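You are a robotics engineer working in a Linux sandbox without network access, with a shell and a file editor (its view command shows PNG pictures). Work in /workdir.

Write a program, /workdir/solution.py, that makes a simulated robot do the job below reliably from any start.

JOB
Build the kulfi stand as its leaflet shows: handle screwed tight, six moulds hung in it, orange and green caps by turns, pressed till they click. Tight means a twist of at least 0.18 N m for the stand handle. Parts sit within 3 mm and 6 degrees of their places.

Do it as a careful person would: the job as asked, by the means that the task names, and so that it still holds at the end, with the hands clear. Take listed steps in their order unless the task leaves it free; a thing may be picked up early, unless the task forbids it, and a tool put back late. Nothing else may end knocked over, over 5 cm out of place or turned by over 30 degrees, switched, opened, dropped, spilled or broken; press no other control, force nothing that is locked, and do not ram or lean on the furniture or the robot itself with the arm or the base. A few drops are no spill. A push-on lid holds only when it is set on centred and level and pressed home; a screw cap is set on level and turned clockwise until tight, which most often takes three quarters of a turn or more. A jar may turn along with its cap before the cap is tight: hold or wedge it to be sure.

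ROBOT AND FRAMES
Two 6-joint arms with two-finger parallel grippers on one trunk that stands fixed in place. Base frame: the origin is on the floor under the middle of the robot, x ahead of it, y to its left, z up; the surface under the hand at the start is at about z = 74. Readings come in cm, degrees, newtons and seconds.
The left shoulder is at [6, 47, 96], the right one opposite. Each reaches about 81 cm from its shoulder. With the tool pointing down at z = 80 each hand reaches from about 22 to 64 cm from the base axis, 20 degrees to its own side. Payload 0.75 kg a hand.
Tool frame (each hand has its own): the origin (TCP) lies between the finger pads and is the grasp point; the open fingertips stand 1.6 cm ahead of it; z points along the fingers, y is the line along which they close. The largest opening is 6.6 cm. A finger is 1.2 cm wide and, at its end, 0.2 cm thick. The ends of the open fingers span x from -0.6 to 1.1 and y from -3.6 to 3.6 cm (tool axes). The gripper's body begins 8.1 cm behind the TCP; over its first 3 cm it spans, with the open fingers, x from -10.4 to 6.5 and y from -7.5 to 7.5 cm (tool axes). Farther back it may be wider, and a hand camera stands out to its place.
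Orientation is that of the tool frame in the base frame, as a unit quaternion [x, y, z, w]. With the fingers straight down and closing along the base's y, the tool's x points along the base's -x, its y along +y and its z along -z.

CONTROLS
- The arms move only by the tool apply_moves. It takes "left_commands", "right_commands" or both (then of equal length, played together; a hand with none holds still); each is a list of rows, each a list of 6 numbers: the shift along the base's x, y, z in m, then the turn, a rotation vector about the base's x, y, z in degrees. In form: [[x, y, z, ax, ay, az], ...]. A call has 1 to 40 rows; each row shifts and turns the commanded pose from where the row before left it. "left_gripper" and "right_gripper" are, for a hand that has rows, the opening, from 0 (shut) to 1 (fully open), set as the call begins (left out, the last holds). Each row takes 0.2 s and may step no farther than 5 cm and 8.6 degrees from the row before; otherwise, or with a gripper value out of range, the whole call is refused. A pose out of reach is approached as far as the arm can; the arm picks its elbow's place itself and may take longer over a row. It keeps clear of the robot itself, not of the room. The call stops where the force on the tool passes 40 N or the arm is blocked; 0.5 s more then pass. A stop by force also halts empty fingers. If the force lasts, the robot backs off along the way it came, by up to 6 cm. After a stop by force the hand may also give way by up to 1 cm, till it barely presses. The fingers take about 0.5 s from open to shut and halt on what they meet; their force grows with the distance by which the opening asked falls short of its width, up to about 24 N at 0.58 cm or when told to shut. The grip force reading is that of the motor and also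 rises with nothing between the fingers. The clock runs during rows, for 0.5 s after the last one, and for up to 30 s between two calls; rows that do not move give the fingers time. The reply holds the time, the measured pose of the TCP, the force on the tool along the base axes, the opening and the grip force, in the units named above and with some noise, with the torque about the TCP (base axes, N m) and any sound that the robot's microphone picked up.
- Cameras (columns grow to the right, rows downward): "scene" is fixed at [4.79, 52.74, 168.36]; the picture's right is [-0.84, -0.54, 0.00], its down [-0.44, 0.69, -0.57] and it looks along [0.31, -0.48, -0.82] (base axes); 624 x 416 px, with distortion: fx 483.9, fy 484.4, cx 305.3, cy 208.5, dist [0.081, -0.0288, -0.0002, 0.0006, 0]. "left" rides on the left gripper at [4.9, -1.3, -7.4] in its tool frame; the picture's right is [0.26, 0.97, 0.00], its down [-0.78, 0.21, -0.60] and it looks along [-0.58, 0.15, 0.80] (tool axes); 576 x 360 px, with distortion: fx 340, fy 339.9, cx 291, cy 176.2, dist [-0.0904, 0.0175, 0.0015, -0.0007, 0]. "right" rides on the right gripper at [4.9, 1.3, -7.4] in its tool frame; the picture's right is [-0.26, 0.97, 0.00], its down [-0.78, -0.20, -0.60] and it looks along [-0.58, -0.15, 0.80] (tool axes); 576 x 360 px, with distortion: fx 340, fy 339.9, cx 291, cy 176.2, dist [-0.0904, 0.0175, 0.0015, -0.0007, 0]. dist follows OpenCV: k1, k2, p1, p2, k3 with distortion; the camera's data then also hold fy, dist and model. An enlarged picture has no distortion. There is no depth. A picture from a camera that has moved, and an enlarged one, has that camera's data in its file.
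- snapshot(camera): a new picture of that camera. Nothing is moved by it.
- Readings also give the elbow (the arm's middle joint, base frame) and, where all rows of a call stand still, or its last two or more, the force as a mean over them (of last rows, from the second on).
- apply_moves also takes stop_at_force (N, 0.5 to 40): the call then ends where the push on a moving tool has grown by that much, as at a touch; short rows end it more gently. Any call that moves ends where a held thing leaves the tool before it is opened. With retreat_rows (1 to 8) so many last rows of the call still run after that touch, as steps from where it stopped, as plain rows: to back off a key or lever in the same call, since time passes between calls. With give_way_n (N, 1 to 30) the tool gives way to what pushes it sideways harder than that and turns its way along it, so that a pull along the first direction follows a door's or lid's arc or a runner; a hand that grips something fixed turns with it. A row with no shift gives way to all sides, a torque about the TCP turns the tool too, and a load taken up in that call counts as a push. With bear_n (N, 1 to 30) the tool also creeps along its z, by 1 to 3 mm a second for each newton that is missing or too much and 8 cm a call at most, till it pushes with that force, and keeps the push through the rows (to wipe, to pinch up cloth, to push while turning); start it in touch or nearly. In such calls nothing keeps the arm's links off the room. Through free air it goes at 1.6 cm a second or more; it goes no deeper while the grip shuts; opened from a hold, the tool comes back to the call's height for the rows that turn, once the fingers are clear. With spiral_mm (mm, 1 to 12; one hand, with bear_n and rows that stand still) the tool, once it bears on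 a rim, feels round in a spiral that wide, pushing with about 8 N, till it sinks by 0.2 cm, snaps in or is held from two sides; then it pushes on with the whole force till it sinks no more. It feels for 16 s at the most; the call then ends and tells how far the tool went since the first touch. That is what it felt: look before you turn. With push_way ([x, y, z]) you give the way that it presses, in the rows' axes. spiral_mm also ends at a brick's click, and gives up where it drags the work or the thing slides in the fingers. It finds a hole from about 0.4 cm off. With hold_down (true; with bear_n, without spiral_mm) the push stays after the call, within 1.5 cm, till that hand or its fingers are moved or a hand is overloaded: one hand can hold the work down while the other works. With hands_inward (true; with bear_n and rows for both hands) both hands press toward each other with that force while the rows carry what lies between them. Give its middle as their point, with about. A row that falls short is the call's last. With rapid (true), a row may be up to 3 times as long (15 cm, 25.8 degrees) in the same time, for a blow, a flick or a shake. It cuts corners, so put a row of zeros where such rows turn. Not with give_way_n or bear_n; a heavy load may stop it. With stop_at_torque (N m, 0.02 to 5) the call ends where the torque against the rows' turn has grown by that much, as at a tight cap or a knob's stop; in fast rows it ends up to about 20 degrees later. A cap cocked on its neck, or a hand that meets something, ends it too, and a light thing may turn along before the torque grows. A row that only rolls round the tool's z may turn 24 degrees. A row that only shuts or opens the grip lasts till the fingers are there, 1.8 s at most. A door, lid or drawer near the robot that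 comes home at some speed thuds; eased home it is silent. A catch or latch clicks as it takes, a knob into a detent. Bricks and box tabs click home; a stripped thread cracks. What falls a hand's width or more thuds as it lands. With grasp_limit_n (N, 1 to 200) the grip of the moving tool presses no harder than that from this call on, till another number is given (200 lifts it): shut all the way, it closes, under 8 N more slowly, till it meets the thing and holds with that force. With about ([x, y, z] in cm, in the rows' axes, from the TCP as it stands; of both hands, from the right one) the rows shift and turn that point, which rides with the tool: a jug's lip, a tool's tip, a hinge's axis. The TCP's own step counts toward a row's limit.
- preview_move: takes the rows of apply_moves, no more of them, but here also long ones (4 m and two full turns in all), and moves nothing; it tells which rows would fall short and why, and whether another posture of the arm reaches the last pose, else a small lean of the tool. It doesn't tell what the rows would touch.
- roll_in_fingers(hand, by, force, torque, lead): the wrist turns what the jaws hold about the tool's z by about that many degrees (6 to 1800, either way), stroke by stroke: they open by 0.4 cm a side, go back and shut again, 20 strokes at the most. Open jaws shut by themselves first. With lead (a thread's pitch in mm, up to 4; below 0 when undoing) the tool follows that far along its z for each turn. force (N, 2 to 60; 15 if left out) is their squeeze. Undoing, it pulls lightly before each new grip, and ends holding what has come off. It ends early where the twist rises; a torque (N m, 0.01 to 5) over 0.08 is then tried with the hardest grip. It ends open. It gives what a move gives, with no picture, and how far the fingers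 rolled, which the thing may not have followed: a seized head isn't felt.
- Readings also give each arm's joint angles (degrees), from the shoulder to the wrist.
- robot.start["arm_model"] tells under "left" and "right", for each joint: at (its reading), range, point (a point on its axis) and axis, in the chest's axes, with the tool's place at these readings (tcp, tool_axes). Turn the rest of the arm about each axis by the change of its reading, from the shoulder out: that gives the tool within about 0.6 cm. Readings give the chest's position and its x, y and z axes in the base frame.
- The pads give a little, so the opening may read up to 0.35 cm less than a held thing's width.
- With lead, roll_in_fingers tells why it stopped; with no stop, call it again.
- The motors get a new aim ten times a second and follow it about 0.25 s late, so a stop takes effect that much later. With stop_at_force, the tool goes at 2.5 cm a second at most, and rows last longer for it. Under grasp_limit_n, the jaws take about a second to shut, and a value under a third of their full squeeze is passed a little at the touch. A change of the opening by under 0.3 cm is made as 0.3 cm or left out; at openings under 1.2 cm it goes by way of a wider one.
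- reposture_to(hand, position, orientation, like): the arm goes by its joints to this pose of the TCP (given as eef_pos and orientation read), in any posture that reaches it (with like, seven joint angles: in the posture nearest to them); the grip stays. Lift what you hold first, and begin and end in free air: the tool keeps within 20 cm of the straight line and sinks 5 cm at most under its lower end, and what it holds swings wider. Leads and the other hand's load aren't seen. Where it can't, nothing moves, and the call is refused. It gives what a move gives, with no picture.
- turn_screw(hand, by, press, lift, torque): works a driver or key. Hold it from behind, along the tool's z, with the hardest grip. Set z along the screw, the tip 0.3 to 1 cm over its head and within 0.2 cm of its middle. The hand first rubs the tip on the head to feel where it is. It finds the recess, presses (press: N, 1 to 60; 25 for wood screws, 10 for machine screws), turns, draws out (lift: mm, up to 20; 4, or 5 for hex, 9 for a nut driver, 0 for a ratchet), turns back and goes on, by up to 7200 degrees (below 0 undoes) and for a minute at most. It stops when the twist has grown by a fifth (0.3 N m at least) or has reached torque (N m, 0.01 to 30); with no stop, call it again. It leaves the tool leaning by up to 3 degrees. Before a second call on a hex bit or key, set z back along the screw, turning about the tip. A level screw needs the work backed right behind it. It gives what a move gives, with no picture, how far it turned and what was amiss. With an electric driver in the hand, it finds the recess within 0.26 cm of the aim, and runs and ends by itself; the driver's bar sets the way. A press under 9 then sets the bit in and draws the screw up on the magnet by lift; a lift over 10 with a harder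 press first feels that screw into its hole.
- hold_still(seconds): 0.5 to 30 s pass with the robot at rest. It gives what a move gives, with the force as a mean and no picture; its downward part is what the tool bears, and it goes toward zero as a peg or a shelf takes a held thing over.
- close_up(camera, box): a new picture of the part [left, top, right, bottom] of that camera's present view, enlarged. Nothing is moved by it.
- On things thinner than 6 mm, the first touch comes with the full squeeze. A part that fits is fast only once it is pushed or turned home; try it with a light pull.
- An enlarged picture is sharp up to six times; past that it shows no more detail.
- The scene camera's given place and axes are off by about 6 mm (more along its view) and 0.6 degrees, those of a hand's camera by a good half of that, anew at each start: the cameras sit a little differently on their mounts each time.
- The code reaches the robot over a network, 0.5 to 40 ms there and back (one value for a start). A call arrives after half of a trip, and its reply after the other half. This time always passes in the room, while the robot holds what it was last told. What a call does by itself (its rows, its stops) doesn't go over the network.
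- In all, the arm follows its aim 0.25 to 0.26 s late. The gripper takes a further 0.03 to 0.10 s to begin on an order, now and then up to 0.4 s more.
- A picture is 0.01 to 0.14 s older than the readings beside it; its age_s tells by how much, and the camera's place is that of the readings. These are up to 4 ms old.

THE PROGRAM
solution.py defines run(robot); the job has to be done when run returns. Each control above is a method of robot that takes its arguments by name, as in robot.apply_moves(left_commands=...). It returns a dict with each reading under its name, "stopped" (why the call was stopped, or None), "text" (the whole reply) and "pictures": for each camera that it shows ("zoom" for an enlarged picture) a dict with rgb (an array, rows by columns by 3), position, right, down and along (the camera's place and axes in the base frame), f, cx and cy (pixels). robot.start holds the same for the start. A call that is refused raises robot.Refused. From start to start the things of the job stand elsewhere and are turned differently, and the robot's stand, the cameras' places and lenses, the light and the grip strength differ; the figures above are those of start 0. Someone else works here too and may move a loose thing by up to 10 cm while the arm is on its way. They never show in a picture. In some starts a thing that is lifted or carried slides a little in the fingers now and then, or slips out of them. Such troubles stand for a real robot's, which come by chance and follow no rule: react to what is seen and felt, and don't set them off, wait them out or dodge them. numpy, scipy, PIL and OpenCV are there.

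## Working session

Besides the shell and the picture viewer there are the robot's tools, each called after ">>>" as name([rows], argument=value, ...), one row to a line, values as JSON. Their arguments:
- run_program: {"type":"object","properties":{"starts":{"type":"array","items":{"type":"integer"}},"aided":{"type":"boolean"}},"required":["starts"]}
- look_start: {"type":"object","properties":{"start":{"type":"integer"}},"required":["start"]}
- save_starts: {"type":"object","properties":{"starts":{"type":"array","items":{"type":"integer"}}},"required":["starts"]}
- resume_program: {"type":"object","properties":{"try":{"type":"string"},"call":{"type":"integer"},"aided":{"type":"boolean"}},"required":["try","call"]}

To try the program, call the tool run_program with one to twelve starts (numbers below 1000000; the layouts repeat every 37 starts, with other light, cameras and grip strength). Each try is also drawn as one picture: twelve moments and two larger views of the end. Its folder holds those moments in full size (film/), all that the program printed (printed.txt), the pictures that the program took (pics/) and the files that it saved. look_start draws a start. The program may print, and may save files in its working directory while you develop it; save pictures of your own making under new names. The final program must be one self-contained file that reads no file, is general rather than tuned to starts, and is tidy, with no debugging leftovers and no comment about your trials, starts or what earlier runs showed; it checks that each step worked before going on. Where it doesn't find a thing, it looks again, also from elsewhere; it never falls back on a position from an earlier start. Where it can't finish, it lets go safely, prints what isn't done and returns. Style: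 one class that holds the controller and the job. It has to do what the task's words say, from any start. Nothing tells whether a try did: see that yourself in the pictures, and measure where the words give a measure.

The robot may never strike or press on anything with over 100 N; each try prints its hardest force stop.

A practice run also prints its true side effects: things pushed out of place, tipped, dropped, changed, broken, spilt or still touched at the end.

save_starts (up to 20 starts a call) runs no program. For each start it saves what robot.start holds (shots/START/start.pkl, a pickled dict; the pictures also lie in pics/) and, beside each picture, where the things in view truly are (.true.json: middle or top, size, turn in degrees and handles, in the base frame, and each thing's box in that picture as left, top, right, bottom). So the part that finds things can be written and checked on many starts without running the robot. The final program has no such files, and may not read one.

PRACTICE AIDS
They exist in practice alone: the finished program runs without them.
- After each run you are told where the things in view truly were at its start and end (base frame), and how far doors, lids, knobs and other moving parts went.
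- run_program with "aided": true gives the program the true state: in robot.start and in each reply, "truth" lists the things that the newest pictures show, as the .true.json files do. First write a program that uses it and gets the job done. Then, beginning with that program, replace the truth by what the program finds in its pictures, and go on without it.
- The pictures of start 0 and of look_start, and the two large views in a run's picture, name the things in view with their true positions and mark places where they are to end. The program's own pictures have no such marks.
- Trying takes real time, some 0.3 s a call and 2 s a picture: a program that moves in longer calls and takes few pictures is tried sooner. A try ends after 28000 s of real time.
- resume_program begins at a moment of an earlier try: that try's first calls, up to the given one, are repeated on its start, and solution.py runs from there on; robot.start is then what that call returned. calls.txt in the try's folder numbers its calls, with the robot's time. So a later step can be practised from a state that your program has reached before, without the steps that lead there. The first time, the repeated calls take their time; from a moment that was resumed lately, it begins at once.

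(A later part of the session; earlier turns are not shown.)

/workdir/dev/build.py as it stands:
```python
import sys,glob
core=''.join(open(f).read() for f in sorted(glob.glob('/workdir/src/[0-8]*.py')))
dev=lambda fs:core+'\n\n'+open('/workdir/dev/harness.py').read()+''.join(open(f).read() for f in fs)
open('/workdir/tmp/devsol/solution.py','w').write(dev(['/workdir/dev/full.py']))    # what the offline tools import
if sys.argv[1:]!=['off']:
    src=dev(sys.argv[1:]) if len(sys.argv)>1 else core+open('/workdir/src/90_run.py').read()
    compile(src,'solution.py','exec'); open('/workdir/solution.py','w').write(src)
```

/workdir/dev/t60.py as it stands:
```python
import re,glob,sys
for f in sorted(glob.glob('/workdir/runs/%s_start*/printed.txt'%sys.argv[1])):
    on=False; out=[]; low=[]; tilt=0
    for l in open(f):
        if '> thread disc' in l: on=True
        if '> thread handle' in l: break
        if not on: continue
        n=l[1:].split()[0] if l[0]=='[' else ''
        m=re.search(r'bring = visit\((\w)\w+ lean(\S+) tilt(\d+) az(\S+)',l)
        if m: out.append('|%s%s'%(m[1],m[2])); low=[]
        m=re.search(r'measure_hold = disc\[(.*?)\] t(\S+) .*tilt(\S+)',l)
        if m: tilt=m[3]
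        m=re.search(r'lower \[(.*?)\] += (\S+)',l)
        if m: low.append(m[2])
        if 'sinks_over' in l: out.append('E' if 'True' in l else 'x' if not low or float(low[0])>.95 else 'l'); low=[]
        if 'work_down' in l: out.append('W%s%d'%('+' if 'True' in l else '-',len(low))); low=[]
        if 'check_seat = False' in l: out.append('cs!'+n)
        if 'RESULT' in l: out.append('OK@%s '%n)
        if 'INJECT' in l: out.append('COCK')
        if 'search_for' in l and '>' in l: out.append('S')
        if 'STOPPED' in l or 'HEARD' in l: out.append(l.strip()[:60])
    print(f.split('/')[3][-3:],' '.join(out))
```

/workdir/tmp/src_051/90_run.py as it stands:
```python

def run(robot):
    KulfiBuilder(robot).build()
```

```bash
cd /workdir; python3 dev/t60.py 055; python3 dev/t60.py 056;  W=110 ./q 055 141 290 400 | grep "lower" | head -20
```

```text
141 |r1 E W+8 OK@291  |r0 |r-0 l E W+9 OK@382  |r0 |r0 E W+8 OK@455  |r0 |r-0 E W+8 OK@526  |r-0 |r-0 x E W+8 OK@616 
139 |r-10 E W+2 OK@252  |l0 |l0 E W+8 OK@327  |l-0 |l-0 E W+8 OK@399  |l-0 |l-0 E W+8 OK@473  |l-0 |l0 E W+8 OK@545 
[327 351s] lower [34.44 -10.92 83.72] = 0.47 F [-0.6 -2. 4.5]
[329 352s] lower [34.44 -10.92 83.32] = 0.86 F [-1.7 -3.1 16.2]
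[344 371s] lower [34.38 -11.19 83.51] = 0.15 F [0.5 1.3 -0.6]
[346 372s] lower [34.38 -11.19 83.11] = 0.28 F [1.3 1.3 -0.2]
[349 374s] lower [34.43 -11.1 82.4] = 0.50 F [0.1 0.6 8.7]
[351 375s] lower [34.43 -11.1 81.41] = 1.47 F [-4.4 -6.8 23.8]
[353 377s] lower [35.12 -11.03 82.64] = 0.27 F [-10.8 -10.3 2.2]
[355 378s] lower [33.92 -11.03 82.64] = 0.29 F [7.1 6.3 -5.]
[357 380s] lower [34.82 -11.55 82.64] = 0.25 F [-6.5 -4.4 0.3]
[359 382s] lower [34.22 -10.51 82.64] = 0.27 F [-4.4 -11.3 2.2]
[361 383s] lower [34.22 -11.55 82.64] = 0.45 F [5.7 10.2 -4.1]
[363 385s] lower [34.82 -10.51 82.64] = 0.41 F [-8.7 -12.5 3.4]
[365 386s] lower [34.52 -11.03 82.64] = 0.28 F [5.2 5.6 -3.6]
```

```bash
cd /workdir && ls && cp -r src tmp/src_057 && python3 dev/build.py && python3 dev/lint.py && wc -l solution.py
```

```text
a
b
dev
k
m
p
pics
q
runs
s
shots
solution.py
src
start0
tmp
undefined {'error'}
undefined self set()
unused {'__init__'}
long [] lines 2538
2538 solution.py
```

```bash
cd /workdir && grep -n "truth\|open(\|pickle\|import " solution.py | head -20
```

```text
7:from collections import Counter
8:from functools import lru_cache, partial
9:from itertools import groupby, islice, product
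10:from types import SimpleNamespace as Record
12:import cv2
13:import numpy as np
14:from scipy import ndimage
15:from scipy.linalg import block_diag
16:from scipy.sparse import coo_matrix
17:from scipy.sparse.csgraph import connected_components, dijkstra
18:from scipy.spatial import ConvexHull, KDTree
19:from scipy.spatial.transform import Rotation
```

>>> run_program(starts=[149,150,151,152,153,154,155,156], aided=false)

```text
start 149: the program ran to its end; ended at 1346 s after 1165 calls; force stops 0; side effects: none; picture: runs/057_start149/film.png
truly, at the start (base frame, cm): kulfi stand foot middle [34.2, -8.6, 79.1], turned 2.0 degrees; black sleeve middle [55.6, 7.4, 76.9], turned -61.0 degrees; holed disc middle [50.5, -35.1, 75.8], turned -88.0 degrees; kulfi mould middle [41.4, 32.8, 79.1], turned 159.0 degrees; kulfi mould middle [45.0, 25.0, 79.5], turned 90.0 degrees; kulfi mould middle [53.0, 25.0, 79.5], turned 90.0 degrees; kulfi mould middle [28.3, 22.6, 79.1], turned 53.0 degrees; kulfi mould middle [45.0, 17.0, 79.5], turned 90.0 degrees; kulfi mould middle [53.0, 17.0, 79.5], turned 90.0 degrees; stand handle middle [24.0, 17.6, 75.7], turned 129.0 degrees; orange cap middle [24.5, -25.7, 75.3], turned -92.0 degrees; green cap middle [26.6, -46.3, 75.5], turned 120.0 degrees; orange cap middle [25.3, -35.6, 75.4], turned 98.0 degrees; green cap middle [31.2, -21.7, 75.3], turned 5.0 degrees; orange cap middle [37.0, -35.4, 75.6], turned 92.0 degrees; green cap middle [37.2, -43.2, 75.6], turned 92.0 degrees
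truly, at the end (base frame, cm): kulfi stand foot middle [28.5, 0.1, 79.1], turned 10.0 degrees; holed disc middle [28.5, 0.1, 82.0], turned -31.0 degrees; kulfi mould middle [28.4, -6.1, 80.1], turned -128.0 degrees; kulfi mould middle [33.8, -3.1, 80.1], turned 117.0 degrees; kulfi mould middle [23.2, 3.3, 80.1], turned 37.0 degrees; kulfi mould middle [28.6, 6.4, 80.1], turned -34.0 degrees; kulfi mould middle [23.1, -2.9, 80.1], turned 109.0 degrees; kulfi mould middle [33.9, 3.2, 80.1], turned -156.0 degrees; stand handle middle [28.5, 0.1, 87.2], turned 81.0 degrees; orange cap middle [23.1, -2.9, 84.0], turned -54.0 degrees; green cap middle [28.4, -6.1, 84.0], turned 4.0 degrees; orange cap middle [33.8, -3.1, 84.0], turned 47.0 degrees; green cap middle [33.9, 3.2, 84.0], turned 128.0 degrees; orange cap middle [28.6, 6.4, 84.0], turned -18.0 degrees; green cap middle [23.2, 3.3, 84.0], turned 83.0 degrees; tiffin lid middle [33.0, 39.8, 75.4], turned 90.0 degrees
The kulfi stand is built.

start 150: the program ran to its end; ended at 1637 s after 1293 calls; force stops 0; side effects: none; picture: runs/057_start150/film.png
truly, at the start (base frame, cm): kulfi stand foot middle [54.9, 2.1, 79.1], turned -130.0 degrees; black sleeve middle [36.7, 30.0, 77.7], turned 78.0 degrees; holed disc middle [61.9, -31.6, 75.8], turned -6.0 degrees; kulfi mould middle [49.9, 34.2, 79.5], turned 88.0 degrees; kulfi mould middle [57.9, 33.9, 79.5], turned 88.0 degrees; kulfi mould middle [65.7, 40.4, 79.1], turned -53.0 degrees; kulfi mould middle [49.3, 13.5, 75.7], turned -4.0 degrees; kulfi mould middle [62.0, 17.8, 79.1], turned -16.0 degrees; kulfi mould middle [65.6, 25.7, 79.5], turned 88.0 degrees; stand handle middle [43.3, 23.5, 76.1], turned 147.0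 degrees; orange cap middle [34.4, -17.4, 75.6], turned -62.0 degrees; green cap middle [36.4, -32.9, 75.6], turned 89.0 degrees; orange cap middle [34.7, -25.3, 75.6], turned -171.0 degrees; green cap middle [43.1, -12.8, 75.6], turned 2.0 degrees; orange cap middle [43.7, -25.2, 75.6], turned 89.0 degrees; green cap middle [43.9, -34.9, 75.6], turned 165.0 degrees
truly, at the end (base frame, cm): kulfi stand foot middle [43.9, 8.1, 79.1], turned -129.0 degrees; holed disc middle [43.8, 8.1, 82.0], turned 77.0 degrees; kulfi mould middle [49.8, 9.9, 80.1], turned -148.0 degrees; kulfi mould middle [48.5, 4.0, 80.1], turned -139.0 degrees; kulfi mould middle [39.3, 12.3, 80.1], turned -105.0 degrees; kulfi mould middle [38.0, 6.3, 80.1], turned -173.0 degrees; kulfi mould middle [42.5, 2.1, 80.1], turned -58.0 degrees; kulfi mould middle [45.3, 14.1, 80.1], turned -25.0 degrees; stand handle middle [43.9, 8.1, 87.2], turned 54.0 degrees; orange cap middle [45.3, 14.1, 84.0], turned -92.0 degrees; green cap middle [49.8, 9.9, 84.0], turned -169.0 degrees; orange cap middle [38.0, 6.3, 84.0], turned -63.0 degrees; green cap middle [39.3, 12.3, 84.0], turned 41.0 degrees; orange cap middle [48.5, 4.0, 84.0], turned -70.0 degrees; green cap middle [42.5, 2.1, 84.0], turned 81.0 degrees
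The kulfi stand is built.

start 151: the program ran to its end; ended at 1225 s after 1043 calls; force stops 0; side effects: none; picture: runs/057_start151/film.png
truly, at the start (base frame, cm): kulfi stand foot middle [56.6, 2.8, 79.1], turned -98.0 degrees; black sleeve middle [49.8, 40.8, 77.7], turned 128.0 degrees; holed disc middle [63.0, -25.0, 75.8], turned -90.0 degrees; kulfi mould middle [51.4, 33.5, 79.5], turned 91.0 degrees; kulfi mould middle [59.4, 33.7, 79.5], turned 91.0 degrees; kulfi mould middle [67.4, 33.9, 79.5], turned 91.0 degrees; kulfi mould middle [51.6, 25.5, 79.5], turned 91.0 degrees; kulfi mould middle [55.0, 15.6, 78.3], turned 11.0 degrees; kulfi mould middle [71.4, 18.0, 79.1], turned 34.0 degrees; stand handle middle [42.4, 29.3, 76.1], turned -138.0 degrees; orange cap middle [37.4, -12.1, 75.2], turned 0.0 degrees; green cap middle [40.2, -33.5, 75.6], turned 149.0 degrees; orange cap middle [37.9, -25.5, 75.5], turned -138.0 degrees; green cap middle [50.1, -11.2, 75.3], turned -166.0 degrees; orange cap middle [49.5, -25.0, 75.6], turned 90.0 degrees; green cap middle [49.5, -32.8, 75.6], turned 90.0 degrees
truly, at the end (base frame, cm): kulfi stand foot middle [43.6, 8.5, 79.1], turned -85.0 degrees; holed disc middle [43.6, 8.5, 82.0], turned -32.0 degrees; kulfi mould middle [43.4, 2.3, 80.1], turned -76.0 degrees; kulfi mould middle [38.3, 11.7, 80.1], turned 62.0 degrees; kulfi mould middle [49.1, 11.4, 80.1], turned 17.0 degrees; kulfi mould middle [38.1, 5.6, 80.1], turned -61.0 degrees; kulfi mould middle [48.8, 5.1, 80.1], turned -44.0 degrees; kulfi mould middle [43.8, 14.6, 80.1], turned -50.0 degrees; stand handle middle [43.6, 8.5, 87.2], turned 71.0 degrees; orange cap middle [43.8, 14.6, 84.0], turned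 -64.0 degrees; green cap middle [49.1, 11.4, 84.0], turned 54.0 degrees; orange cap middle [38.1, 5.6, 84.0], turned 61.0 degrees; green cap middle [38.3, 11.7, 84.0], turned 146.0 degrees; orange cap middle [48.8, 5.1, 84.0], turned -94.0 degrees; green cap middle [43.4, 2.3, 84.0], turned -18.0 degrees; red tiffin tin middle [42.9, 60.2, 76.3], turned -90.0 degrees
The kulfi stand is built.

start 152: the program ran to its end; ended at 1413 s after 1251 calls; force stops 0; side effects: none; picture: runs/057_start152/film.png
truly, at the start (base frame, cm): kulfi stand foot middle [52.2, -2.6, 79.1], turned -70.0 degrees; black sleeve middle [40.5, 35.2, 77.7], turned 177.0 degrees; holed disc middle [58.8, -35.4, 75.8], turned -80.0 degrees; kulfi mould middle [50.5, 35.5, 79.1], turned 104.0 degrees; kulfi mould middle [54.6, 29.5, 79.5], turned 91.0 degrees; kulfi mould middle [71.3, 33.8, 75.7], turned -93.0 degrees; kulfi mould middle [46.8, 21.4, 79.5], turned 91.0 degrees; kulfi mould middle [54.8, 21.5, 79.5], turned 91.0 degrees; kulfi mould middle [60.8, 14.8, 79.1], turned -31.0 degrees; stand handle middle [36.9, 27.1, 76.1], turned 94.0 degrees; orange cap middle [35.0, -18.9, 75.6], turned -141.0 degrees; green cap middle [32.9, -39.1, 75.6], turned -161.0 degrees; orange cap middle [34.8, -29.2, 75.6], turned 180.0 degrees; green cap middle [43.9, -22.0, 75.6], turned 89.0 degrees; orange cap middle [43.7, -29.8, 75.6], turned 89.0 degrees; green cap middle [40.1, -39.6, 75.6], turned 89.0 degrees
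truly, at the end (base frame, cm): kulfi stand foot middle [38.8, -4.2, 79.1], turned -84.0 degrees; holed disc middle [38.8, -4.1, 82.0], turned -50.0 degrees; kulfi mould middle [36.7, -9.9, 80.1], turned -162.0 degrees; kulfi mould middle [45.0, -3.0, 80.1], turned 131.0 degrees; kulfi mould middle [34.9, 0.6, 80.1], turned 171.0 degrees; kulfi mould middle [32.8, -5.2, 80.1], turned -57.0 degrees; kulfi mould middle [42.7, -8.8, 80.1], turned 151.0 degrees; kulfi mould middle [41.1, 1.7, 80.1], turned -86.0 degrees; stand handle middle [38.8, -4.2, 87.2], turned 66.0 degrees; orange cap middle [42.7, -8.8, 84.0], turned -151.0 degrees; green cap middle [45.0, -3.0, 84.0], turned -161.0 degrees; orange cap middle [41.1, 1.7, 84.0], turned -104.0 degrees; green cap middle [36.7, -9.9, 84.0], turned 115.0 degrees; orange cap middle [32.8, -5.2, 84.0], turned -108.0 degrees; green cap middle [34.9, 0.6, 84.0], turned -162.0 degrees; red tiffin tin middle [37.9, 55.2, 76.3], turned -90.0 degrees
The kulfi stand is built.

start 153: the program ran to its end; ended at 1659 s after 1337 calls; force stops 0; side effects: none; picture: runs/057_start153/film.png
truly, at the start (base frame, cm): kulfi stand foot middle [51.8, -2.2, 79.1], turned 54.0 degrees; black sleeve middle [38.6, 21.4, 77.7], turned 95.0 degrees; holed disc middle [60.3, -27.0, 75.8], turned 166.0 degrees; kulfi mould middle [44.7, 29.1, 79.5], turned 91.0 degrees; kulfi mould middle [52.7, 29.1, 79.5], turned 91.0 degrees; kulfi mould middle [59.2, 43.3, 75.8], turned 57.0 degrees; kulfi mould middle [45.9, 12.8, 79.1], turned 112.0 degrees; kulfi mould middle [52.8, 21.2, 79.5], turned 91.0 degrees; kulfi mould middle [60.8, 21.2, 79.5], turned 91.0 degrees; stand handle middle [33.3, 17.2,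 75.9], turned -180.0 degrees; orange cap middle [34.2, -20.9, 75.6], turned -114.0 degrees; green cap middle [35.7, -40.3, 75.6], turned -18.0 degrees; orange cap middle [32.1, -30.3, 75.3], turned -81.0 degrees; green cap middle [44.5, -22.2, 75.6], turned 90.0 degrees; orange cap middle [44.5, -30.0, 75.6], turned 90.0 degrees; green cap middle [44.5, -37.8, 75.6], turned 90.0 degrees
truly, at the end (base frame, cm): kulfi stand foot middle [38.3, -3.8, 79.1], turned 46.0 degrees; holed disc middle [38.3, -3.8, 82.0], turned 65.0 degrees; kulfi mould middle [35.7, -9.4, 80.1], turned -129.0 degrees; kulfi mould middle [44.5, -3.1, 80.1], turned 106.0 degrees; kulfi mould middle [34.7, 1.3, 80.1], turned -37.0 degrees; kulfi mould middle [41.9, -8.9, 80.1], turned 174.0 degrees; kulfi mould middle [32.2, -4.3, 80.1], turned 78.0 degrees; kulfi mould middle [40.8, 1.8, 80.1], turned 41.0 degrees; stand handle middle [38.3, -3.8, 87.2], turned 170.0 degrees; orange cap middle [32.2, -4.3, 84.0], turned 41.0 degrees; green cap middle [35.7, -9.4, 84.0], turned 33.0 degrees; orange cap middle [41.9, -8.9, 84.0], turned -127.0 degrees; green cap middle [44.5, -3.1, 84.0], turned -140.0 degrees; orange cap middle [40.8, 1.8, 84.0], turned 127.0 degrees; green cap middle [34.7, 1.3, 84.0], turned -18.0 degrees; red tiffin tin middle [37.9, 55.2, 76.3], turned -90.0 degrees
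The kulfi stand is built.

start 154: the program ran to its end; ended at 1680 s after 1452 calls; force stops 0; side effects: none; picture: runs/057_start154/film.png
truly, at the start (base frame, cm): kulfi stand foot middle [53.9, -7.5, 79.1], turned -174.0 degrees; black sleeve middle [46.1, 38.3, 77.7], turned 111.0 degrees; holed disc middle [53.0, -30.0, 75.8], turned -90.0 degrees; kulfi mould middle [42.0, 30.0, 79.5], turned 90.0 degrees; kulfi mould middle [50.0, 30.0, 79.5], turned 90.0 degrees; kulfi mould middle [58.0, 30.0, 79.5], turned 90.0 degrees; kulfi mould middle [37.3, 12.1, 78.3], turned 165.0 degrees; kulfi mould middle [53.9, 9.8, 76.0], turned 2.0 degrees; kulfi mould middle [58.0, 22.0, 79.5], turned 90.0 degrees; stand handle middle [31.9, 24.1, 76.1], turned -161.0 degrees; orange cap middle [29.6, -17.8, 75.4], turned 169.0 degrees; green cap middle [32.4, -42.3, 75.6], turned -105.0 degrees; orange cap middle [28.0, -30.7, 75.5], turned 19.0 degrees; green cap middle [39.4, -19.1, 75.6], turned 136.0 degrees; orange cap middle [39.5, -30.0, 75.6], turned 90.0 degrees; green cap middle [39.5, -37.8, 75.6], turned 90.0 degrees
truly, at the end (base frame, cm): kulfi stand foot middle [33.8, -0.4, 79.1], turned 145.0 degrees; holed disc middle [33.8, -0.4, 82.0], turned -80.0 degrees; kulfi mould middle [29.0, -4.4, 80.1], turned 25.0 degrees; kulfi mould middle [32.7, 5.7, 80.1], turned 73.0 degrees; kulfi mould middle [28.0, 1.7, 80.1], turned 76.0 degrees; kulfi mould middle [35.0, -6.5, 80.1], turned -161.0 degrees; kulfi mould middle [38.6, 3.6, 80.1], turned -31.0 degrees; kulfi mould middle [39.7, -2.5, 80.1], turned 14.0 degrees; stand handle middle [33.8, -0.4, 87.2], turned 13.0 degrees; orange cap middle [32.7, 5.7, 84.0],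 turned 124.0 degrees; green cap middle [35.0, -6.5, 84.0], turned -153.0 degrees; orange cap middle [39.7, -2.5, 84.0], turned -41.0 degrees; green cap middle [38.6, 3.6, 84.0], turned 122.0 degrees; orange cap middle [29.0, -4.4, 84.0], turned 107.0 degrees; green cap middle [28.0, 1.7, 84.0], turned -116.0 degrees; red tiffin tin middle [32.9, 55.2, 76.3], turned -90.0 degrees
The kulfi stand is built.

start 155: the program ran to its end; ended at 1446 s after 1278 calls; force stops 0; side effects: none; picture: runs/057_start155/film.png
truly, at the start (base frame, cm): kulfi stand foot middle [48.4, 9.0, 79.1], turned 178.0 degrees; black sleeve middle [48.0, 23.6, 77.7], turned -52.0 degrees; holed disc middle [50.6, -18.1, 75.8], turned -179.0 degrees; kulfi mould middle [36.2, 40.1, 79.5], turned 89.0 degrees; kulfi mould middle [44.7, 46.1, 79.1], turned -85.0 degrees; kulfi mould middle [61.1, 41.8, 75.8], turned 89.0 degrees; kulfi mould middle [38.8, 19.3, 75.7], turned 162.0 degrees; kulfi mould middle [44.1, 31.9, 79.5], turned 89.0 degrees; kulfi mould middle [52.1, 31.7, 79.5], turned 89.0 degrees; stand handle middle [26.6, 25.5, 75.9], turned -116.0 degrees; orange cap middle [28.4, -9.8, 75.6], turned -150.0 degrees; green cap middle [25.5, -29.7, 75.5], turned 62.0 degrees; orange cap middle [25.1, -18.1, 75.5], turned 73.0 degrees; green cap middle [36.7, -12.0, 75.6], turned 90.0 degrees; orange cap middle [36.7, -19.8, 75.6], turned 90.0 degrees; green cap middle [36.8, -27.6, 75.6], turned 90.0 degrees
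truly, at the end (base frame, cm): kulfi stand foot middle [28.8, 3.6, 79.1], turned -140.0 degrees; holed disc middle [28.8, 3.6, 82.0], turned -135.0 degrees; kulfi mould middle [24.4, -0.7, 80.1], turned -7.0 degrees; kulfi mould middle [30.4, -2.3, 80.1], turned -130.0 degrees; kulfi mould middle [34.7, 2.0, 80.1], turned -32.0 degrees; kulfi mould middle [27.2, 9.7, 80.1], turned 62.0 degrees; kulfi mould middle [22.8, 5.3, 80.1], turned -76.0 degrees; kulfi mould middle [33.1, 7.9, 80.1], turned -107.0 degrees; stand handle middle [28.8, 3.6, 87.2], turned 27.0 degrees; orange cap middle [34.7, 2.0, 84.0], turned -130.0 degrees; green cap middle [33.1, 7.9, 84.0], turned -7.0 degrees; orange cap middle [24.4, -0.7, 84.0], turned -19.0 degrees; green cap middle [22.8, 5.3, 84.0], turned 28.0 degrees; orange cap middle [27.2, 9.7, 84.0], turned -50.0 degrees; green cap middle [30.4, -2.3, 84.0], turned -3.0 degrees; tiffin lid middle [33.0, 54.8, 75.4], turned 90.0 degrees
The kulfi stand is built.

start 156: the program ran to its end; ended at 1373 s after 1141 calls; force stops 0; side effects: none; picture: runs/057_start156/film.png
truly, at the start (base frame, cm): kulfi stand foot middle [43.3, -1.2, 79.1], turned 92.0 degrees; black sleeve middle [49.2, 18.8, 77.7], turned -111.0 degrees; holed disc middle [55.8, -24.4, 75.8], turned -89.0 degrees; kulfi mould middle [46.2, 39.7, 79.1], turned -172.0 degrees; kulfi mould middle [53.2, 45.9, 75.7], turned -159.0 degrees; kulfi mould middle [58.4, 33.6, 79.5], turned 99.0 degrees; kulfi mould middle [43.9, 23.2, 79.5], turned 99.0 degrees; kulfi mould middle [51.8, 24.5, 79.5], turned 99.0 degrees; kulfi mould middle [59.7, 25.7, 79.5], turned 99.0 degrees; stand handle middle [34.2, 23.9, 76.1], turned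 -119.0 degrees; orange cap middle [31.3, -15.8, 75.6], turned -1.0 degrees; green cap middle [32.2, -36.7, 75.3], turned -89.0 degrees; orange cap middle [33.0, -28.3, 75.6], turned 56.0 degrees; green cap middle [39.4, -15.2, 75.6], turned 4.0 degrees; orange cap middle [42.3, -24.5, 75.6], turned 91.0 degrees; green cap middle [42.5, -32.3, 75.6], turned 91.0 degrees
truly, at the end (base frame, cm): kulfi stand foot middle [34.0, -1.2, 79.1], turned 88.0 degrees; holed disc middle [34.0, -1.2, 82.0], turned -63.0 degrees; kulfi mould middle [30.7, -6.4, 80.1], turned 20.0 degrees; kulfi mould middle [31.2, 4.3, 80.1], turned -13.0 degrees; kulfi mould middle [37.3, 3.9, 80.1], turned -136.0 degrees; kulfi mould middle [37.0, -6.7, 80.1], turned 1.0 degrees; kulfi mould middle [40.1, -1.6, 80.1], turned 3.0 degrees; kulfi mould middle [27.8, -0.9, 80.1], turned 118.0 degrees; stand handle middle [34.0, -1.2, 87.2], turned 64.0 degrees; orange cap middle [40.1, -1.6, 84.0], turned -92.0 degrees; green cap middle [37.0, -6.7, 84.0], turned 165.0 degrees; orange cap middle [30.7, -6.4, 84.0], turned 104.0 degrees; green cap middle [37.3, 3.9, 84.0], turned -123.0 degrees; orange cap middle [31.2, 4.3, 84.0], turned 178.0 degrees; green cap middle [27.8, -0.9, 84.0], turned 94.0 degrees; tiffin lid middle [38.0, 49.8, 75.4], turned 90.0 degrees
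The kulfi stand is built.
```

```bash
cd /workdir && cp solution.py tmp/solution_057.py && ls runs/057_start149 runs/057_start149/film && for s in 149 150 151 152 153 154 155 156; do echo "== $s: $(cat runs/057_start$s/printed.txt | head -5)"; done; head -c 1200 runs/057_start149/calls.txt; cat k
```

```text
runs/057_start149:
calls.txt
film
film.png
pics
printed.txt
solution.py

runs/057_start149/film:
00_0s.png
01_38s.png
02_75s.png
03_147s.png
04_219s.png
05_307s.png
06_483s.png
07_672s.png
08_880s.png
09_1037s.png
10_1212s.png
11_1346s.png
== 149: The kulfi stand is built.
== 150: The kulfi stand is built.
== 151: The kulfi stand is built.
== 152: The kulfi stand is built.
== 153: The kulfi stand is built.
== 154: The kulfi stand is built.
== 155: The kulfi stand is built.
== 156: The kulfi stand is built.
1 1.9 s reposture_to
2 2.6 s apply_moves
3 4.4 s reposture_to
4 5.1 s apply_moves
5 5.1 s preview_move
6 7.0 s apply_moves
7 7.0 s snapshot
8 7.1 s preview_move
9 9.6 s apply_moves
10 9.7 s snapshot
11 9.7 s preview_move
12 11.8 s apply_moves
13 11.8 s snapshot
14 11.9 s preview_move
15 13.8 s apply_moves
16 13.8 s snapshot
17 13.9 s preview_move
18 17.0 s apply_moves
19 17.0 s snapshot
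20 17.1 s preview_move
21 18.8 s apply_moves
22 18.8 s snapshot
23 18.9 s preview_move
24 21.2 s apply_moves
25 21.2 s snapshot
26 21.3 s preview_move
27 23.0 s apply_moves
28 23.0 s snapshot
29 23.1 s preview_move
30 25.8 s apply_moves
31 25.8 s snapshot
32 25.9 s preview_move
33 30.4 s apply_moves
34 30.4 s snapshot
35 30.5 s preview_move
36 32.0 s apply_moves
37 32.0 s snapshot
38 32.1 s preview_move
39 35.0 s apply_moves
40 35.0 s snapshot
41 35.1 s preview_move
42 37.6 s apply_moves
43 37.6 s snapshot
44 37.7 s preview_move
45 39.6 s apply_moves
46 39.6 s snapshot
47 39.6 s preview_move
48 44.2 s apply_moves
49 44.2 s snapshot
50 44.3 s preview_move
51 48.0 s apply_moves
52 48.0 s preview_move
53 49.9 s apply_moves
54 49.9 s snapshot
55 50.0 s preview_move
56 52.5 s apply_moves
57 52.5 s snapsh#!/usr/bin/env python3
# k RUN START a b: calls between the pictures a and b (final-build runs): call:duration, pictures by their number
import sys,glob,os
r=f'/workdir/runs/{sys.argv[1]}_start{sys.argv[2]}'; a,b=map(int,sys.argv[3:5])
P=sorted((int(os.path.basename(f).split('_')[0]),os.path.basename(f)[:-4]) for f in glob.glob(r+'/pics/*.png')); P=[p for p in P if p[0]]
t=0; cur=0
for l in open(r+'/calls.txt'):
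    w=l.split(); dt=float(w[1])-t; t=float(w[1])
    if w[3] in('snapshot','close_up'):
        cur,name=P.pop(0)
        if a<=cur<=b: print(f'\n[{w[0]}] {name}',end=' ')
    elif a<=cur<b and w[3]!='preview_move': print(f'{w[3][0]}{dt:.1f}',*w[4:],end=' ')
```

View /workdir/runs/057_start154/film.png

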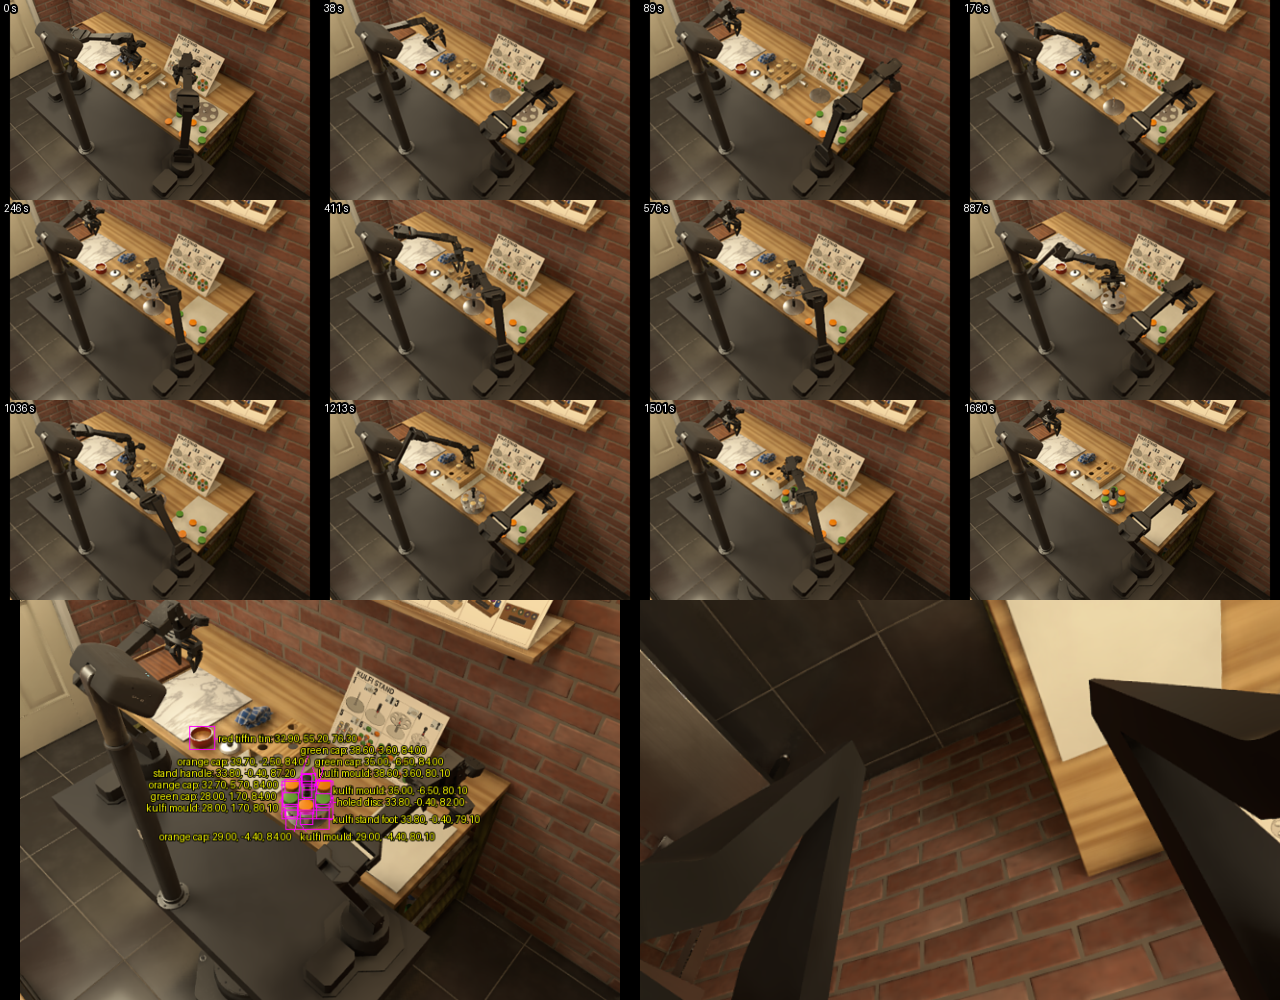

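```bash
cd /workdir && for s in 149 150 151 152 153 154 155 156; do echo "== $s: $(awk '{ $1="";$2="";$3=""; print}' runs/057_start$s/calls.txt | sort | uniq -c | tr '\n' ';' | tr -s ' ')  pics $(ls runs/057_start$s/pics/*.png | wc -l)"; done; cat m; cat runs/057_start149/pics/$(ls runs/057_start149/pics | grep json | sed -n 50p) | head -c 900
```

```text
== 149:  511 apply_moves; 53 close_up; 441 preview_move; 8 reposture_to; 152 snapshot;  pics 208
== 150:  572 apply_moves; 51 close_up; 484 preview_move; 15 reposture_to; 171 snapshot;  pics 225
== 151:  466 apply_moves; 41 close_up; 400 preview_move; 4 reposture_to; 132 snapshot;  pics 176
== 152:  554 apply_moves; 61 close_up; 477 preview_move; 6 reposture_to; 153 snapshot;  pics 217
== 153:  574 apply_moves; 87 close_up; 496 preview_move; 13 reposture_to; 167 snapshot;  pics 257
== 154:  632 apply_moves; 89 close_up; 559 preview_move; 12 reposture_to; 160 snapshot;  pics 252
== 155:  558 apply_moves; 74 close_up; 489 preview_move; 9 reposture_to; 148 snapshot;  pics 225
== 156:  505 apply_moves; 51 close_up; 428 preview_move; 9 reposture_to; 148 snapshot;  pics 202
#!/usr/bin/env python3
# m RUN START a b [step]: montage of the program's pictures numbered a..b -> tmp/a.png
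import sys,glob,cv2,os; sys.path.insert(0,'/workdir/dev'); from mont import mont
r,s,a,b=sys.argv[1],sys.argv[2],int(sys.argv[3]),int(sys.argv[4]); st=int(sys.argv[5]) if len(sys.argv)>5 else 1
n=lambda f:int(os.path.basename(f).split('_')[0])
fs=[f for f in sorted(glob.glob(f'/workdir/runs/{r}_start{s}/pics/*.png'),key=n) if a<=n(f)<=b][::st]
W=int(os.environ.get('W',384)); ims=[]
for f in fs:
    i=cv2.resize(cv2.imread(f),(W,W*5//8),interpolation=cv2.INTER_AREA); cv2.putText(i,os.path.basename(f)[:-4],(4,16),0,.55,(0,255,255),1); ims.append(i)
mont(ims,'/workdir/tmp/a.png',1536//W); print(len(ims))
{"position": [33.48, -0.79, 97.49], "right": [0.8672, 0.4865, -0.1056], "down": [0.4914, -0.8027, 0.338], "along": [0.0797, -0.345, -0.9353], "f": 340.0, "cx": 291.0, "cy": 176.2, "fy": 339.9, "dist": [-0.0904, 0.0175, 0.0015, -0.0007, 0], "model": "radial", "age_s": 0.037}
```

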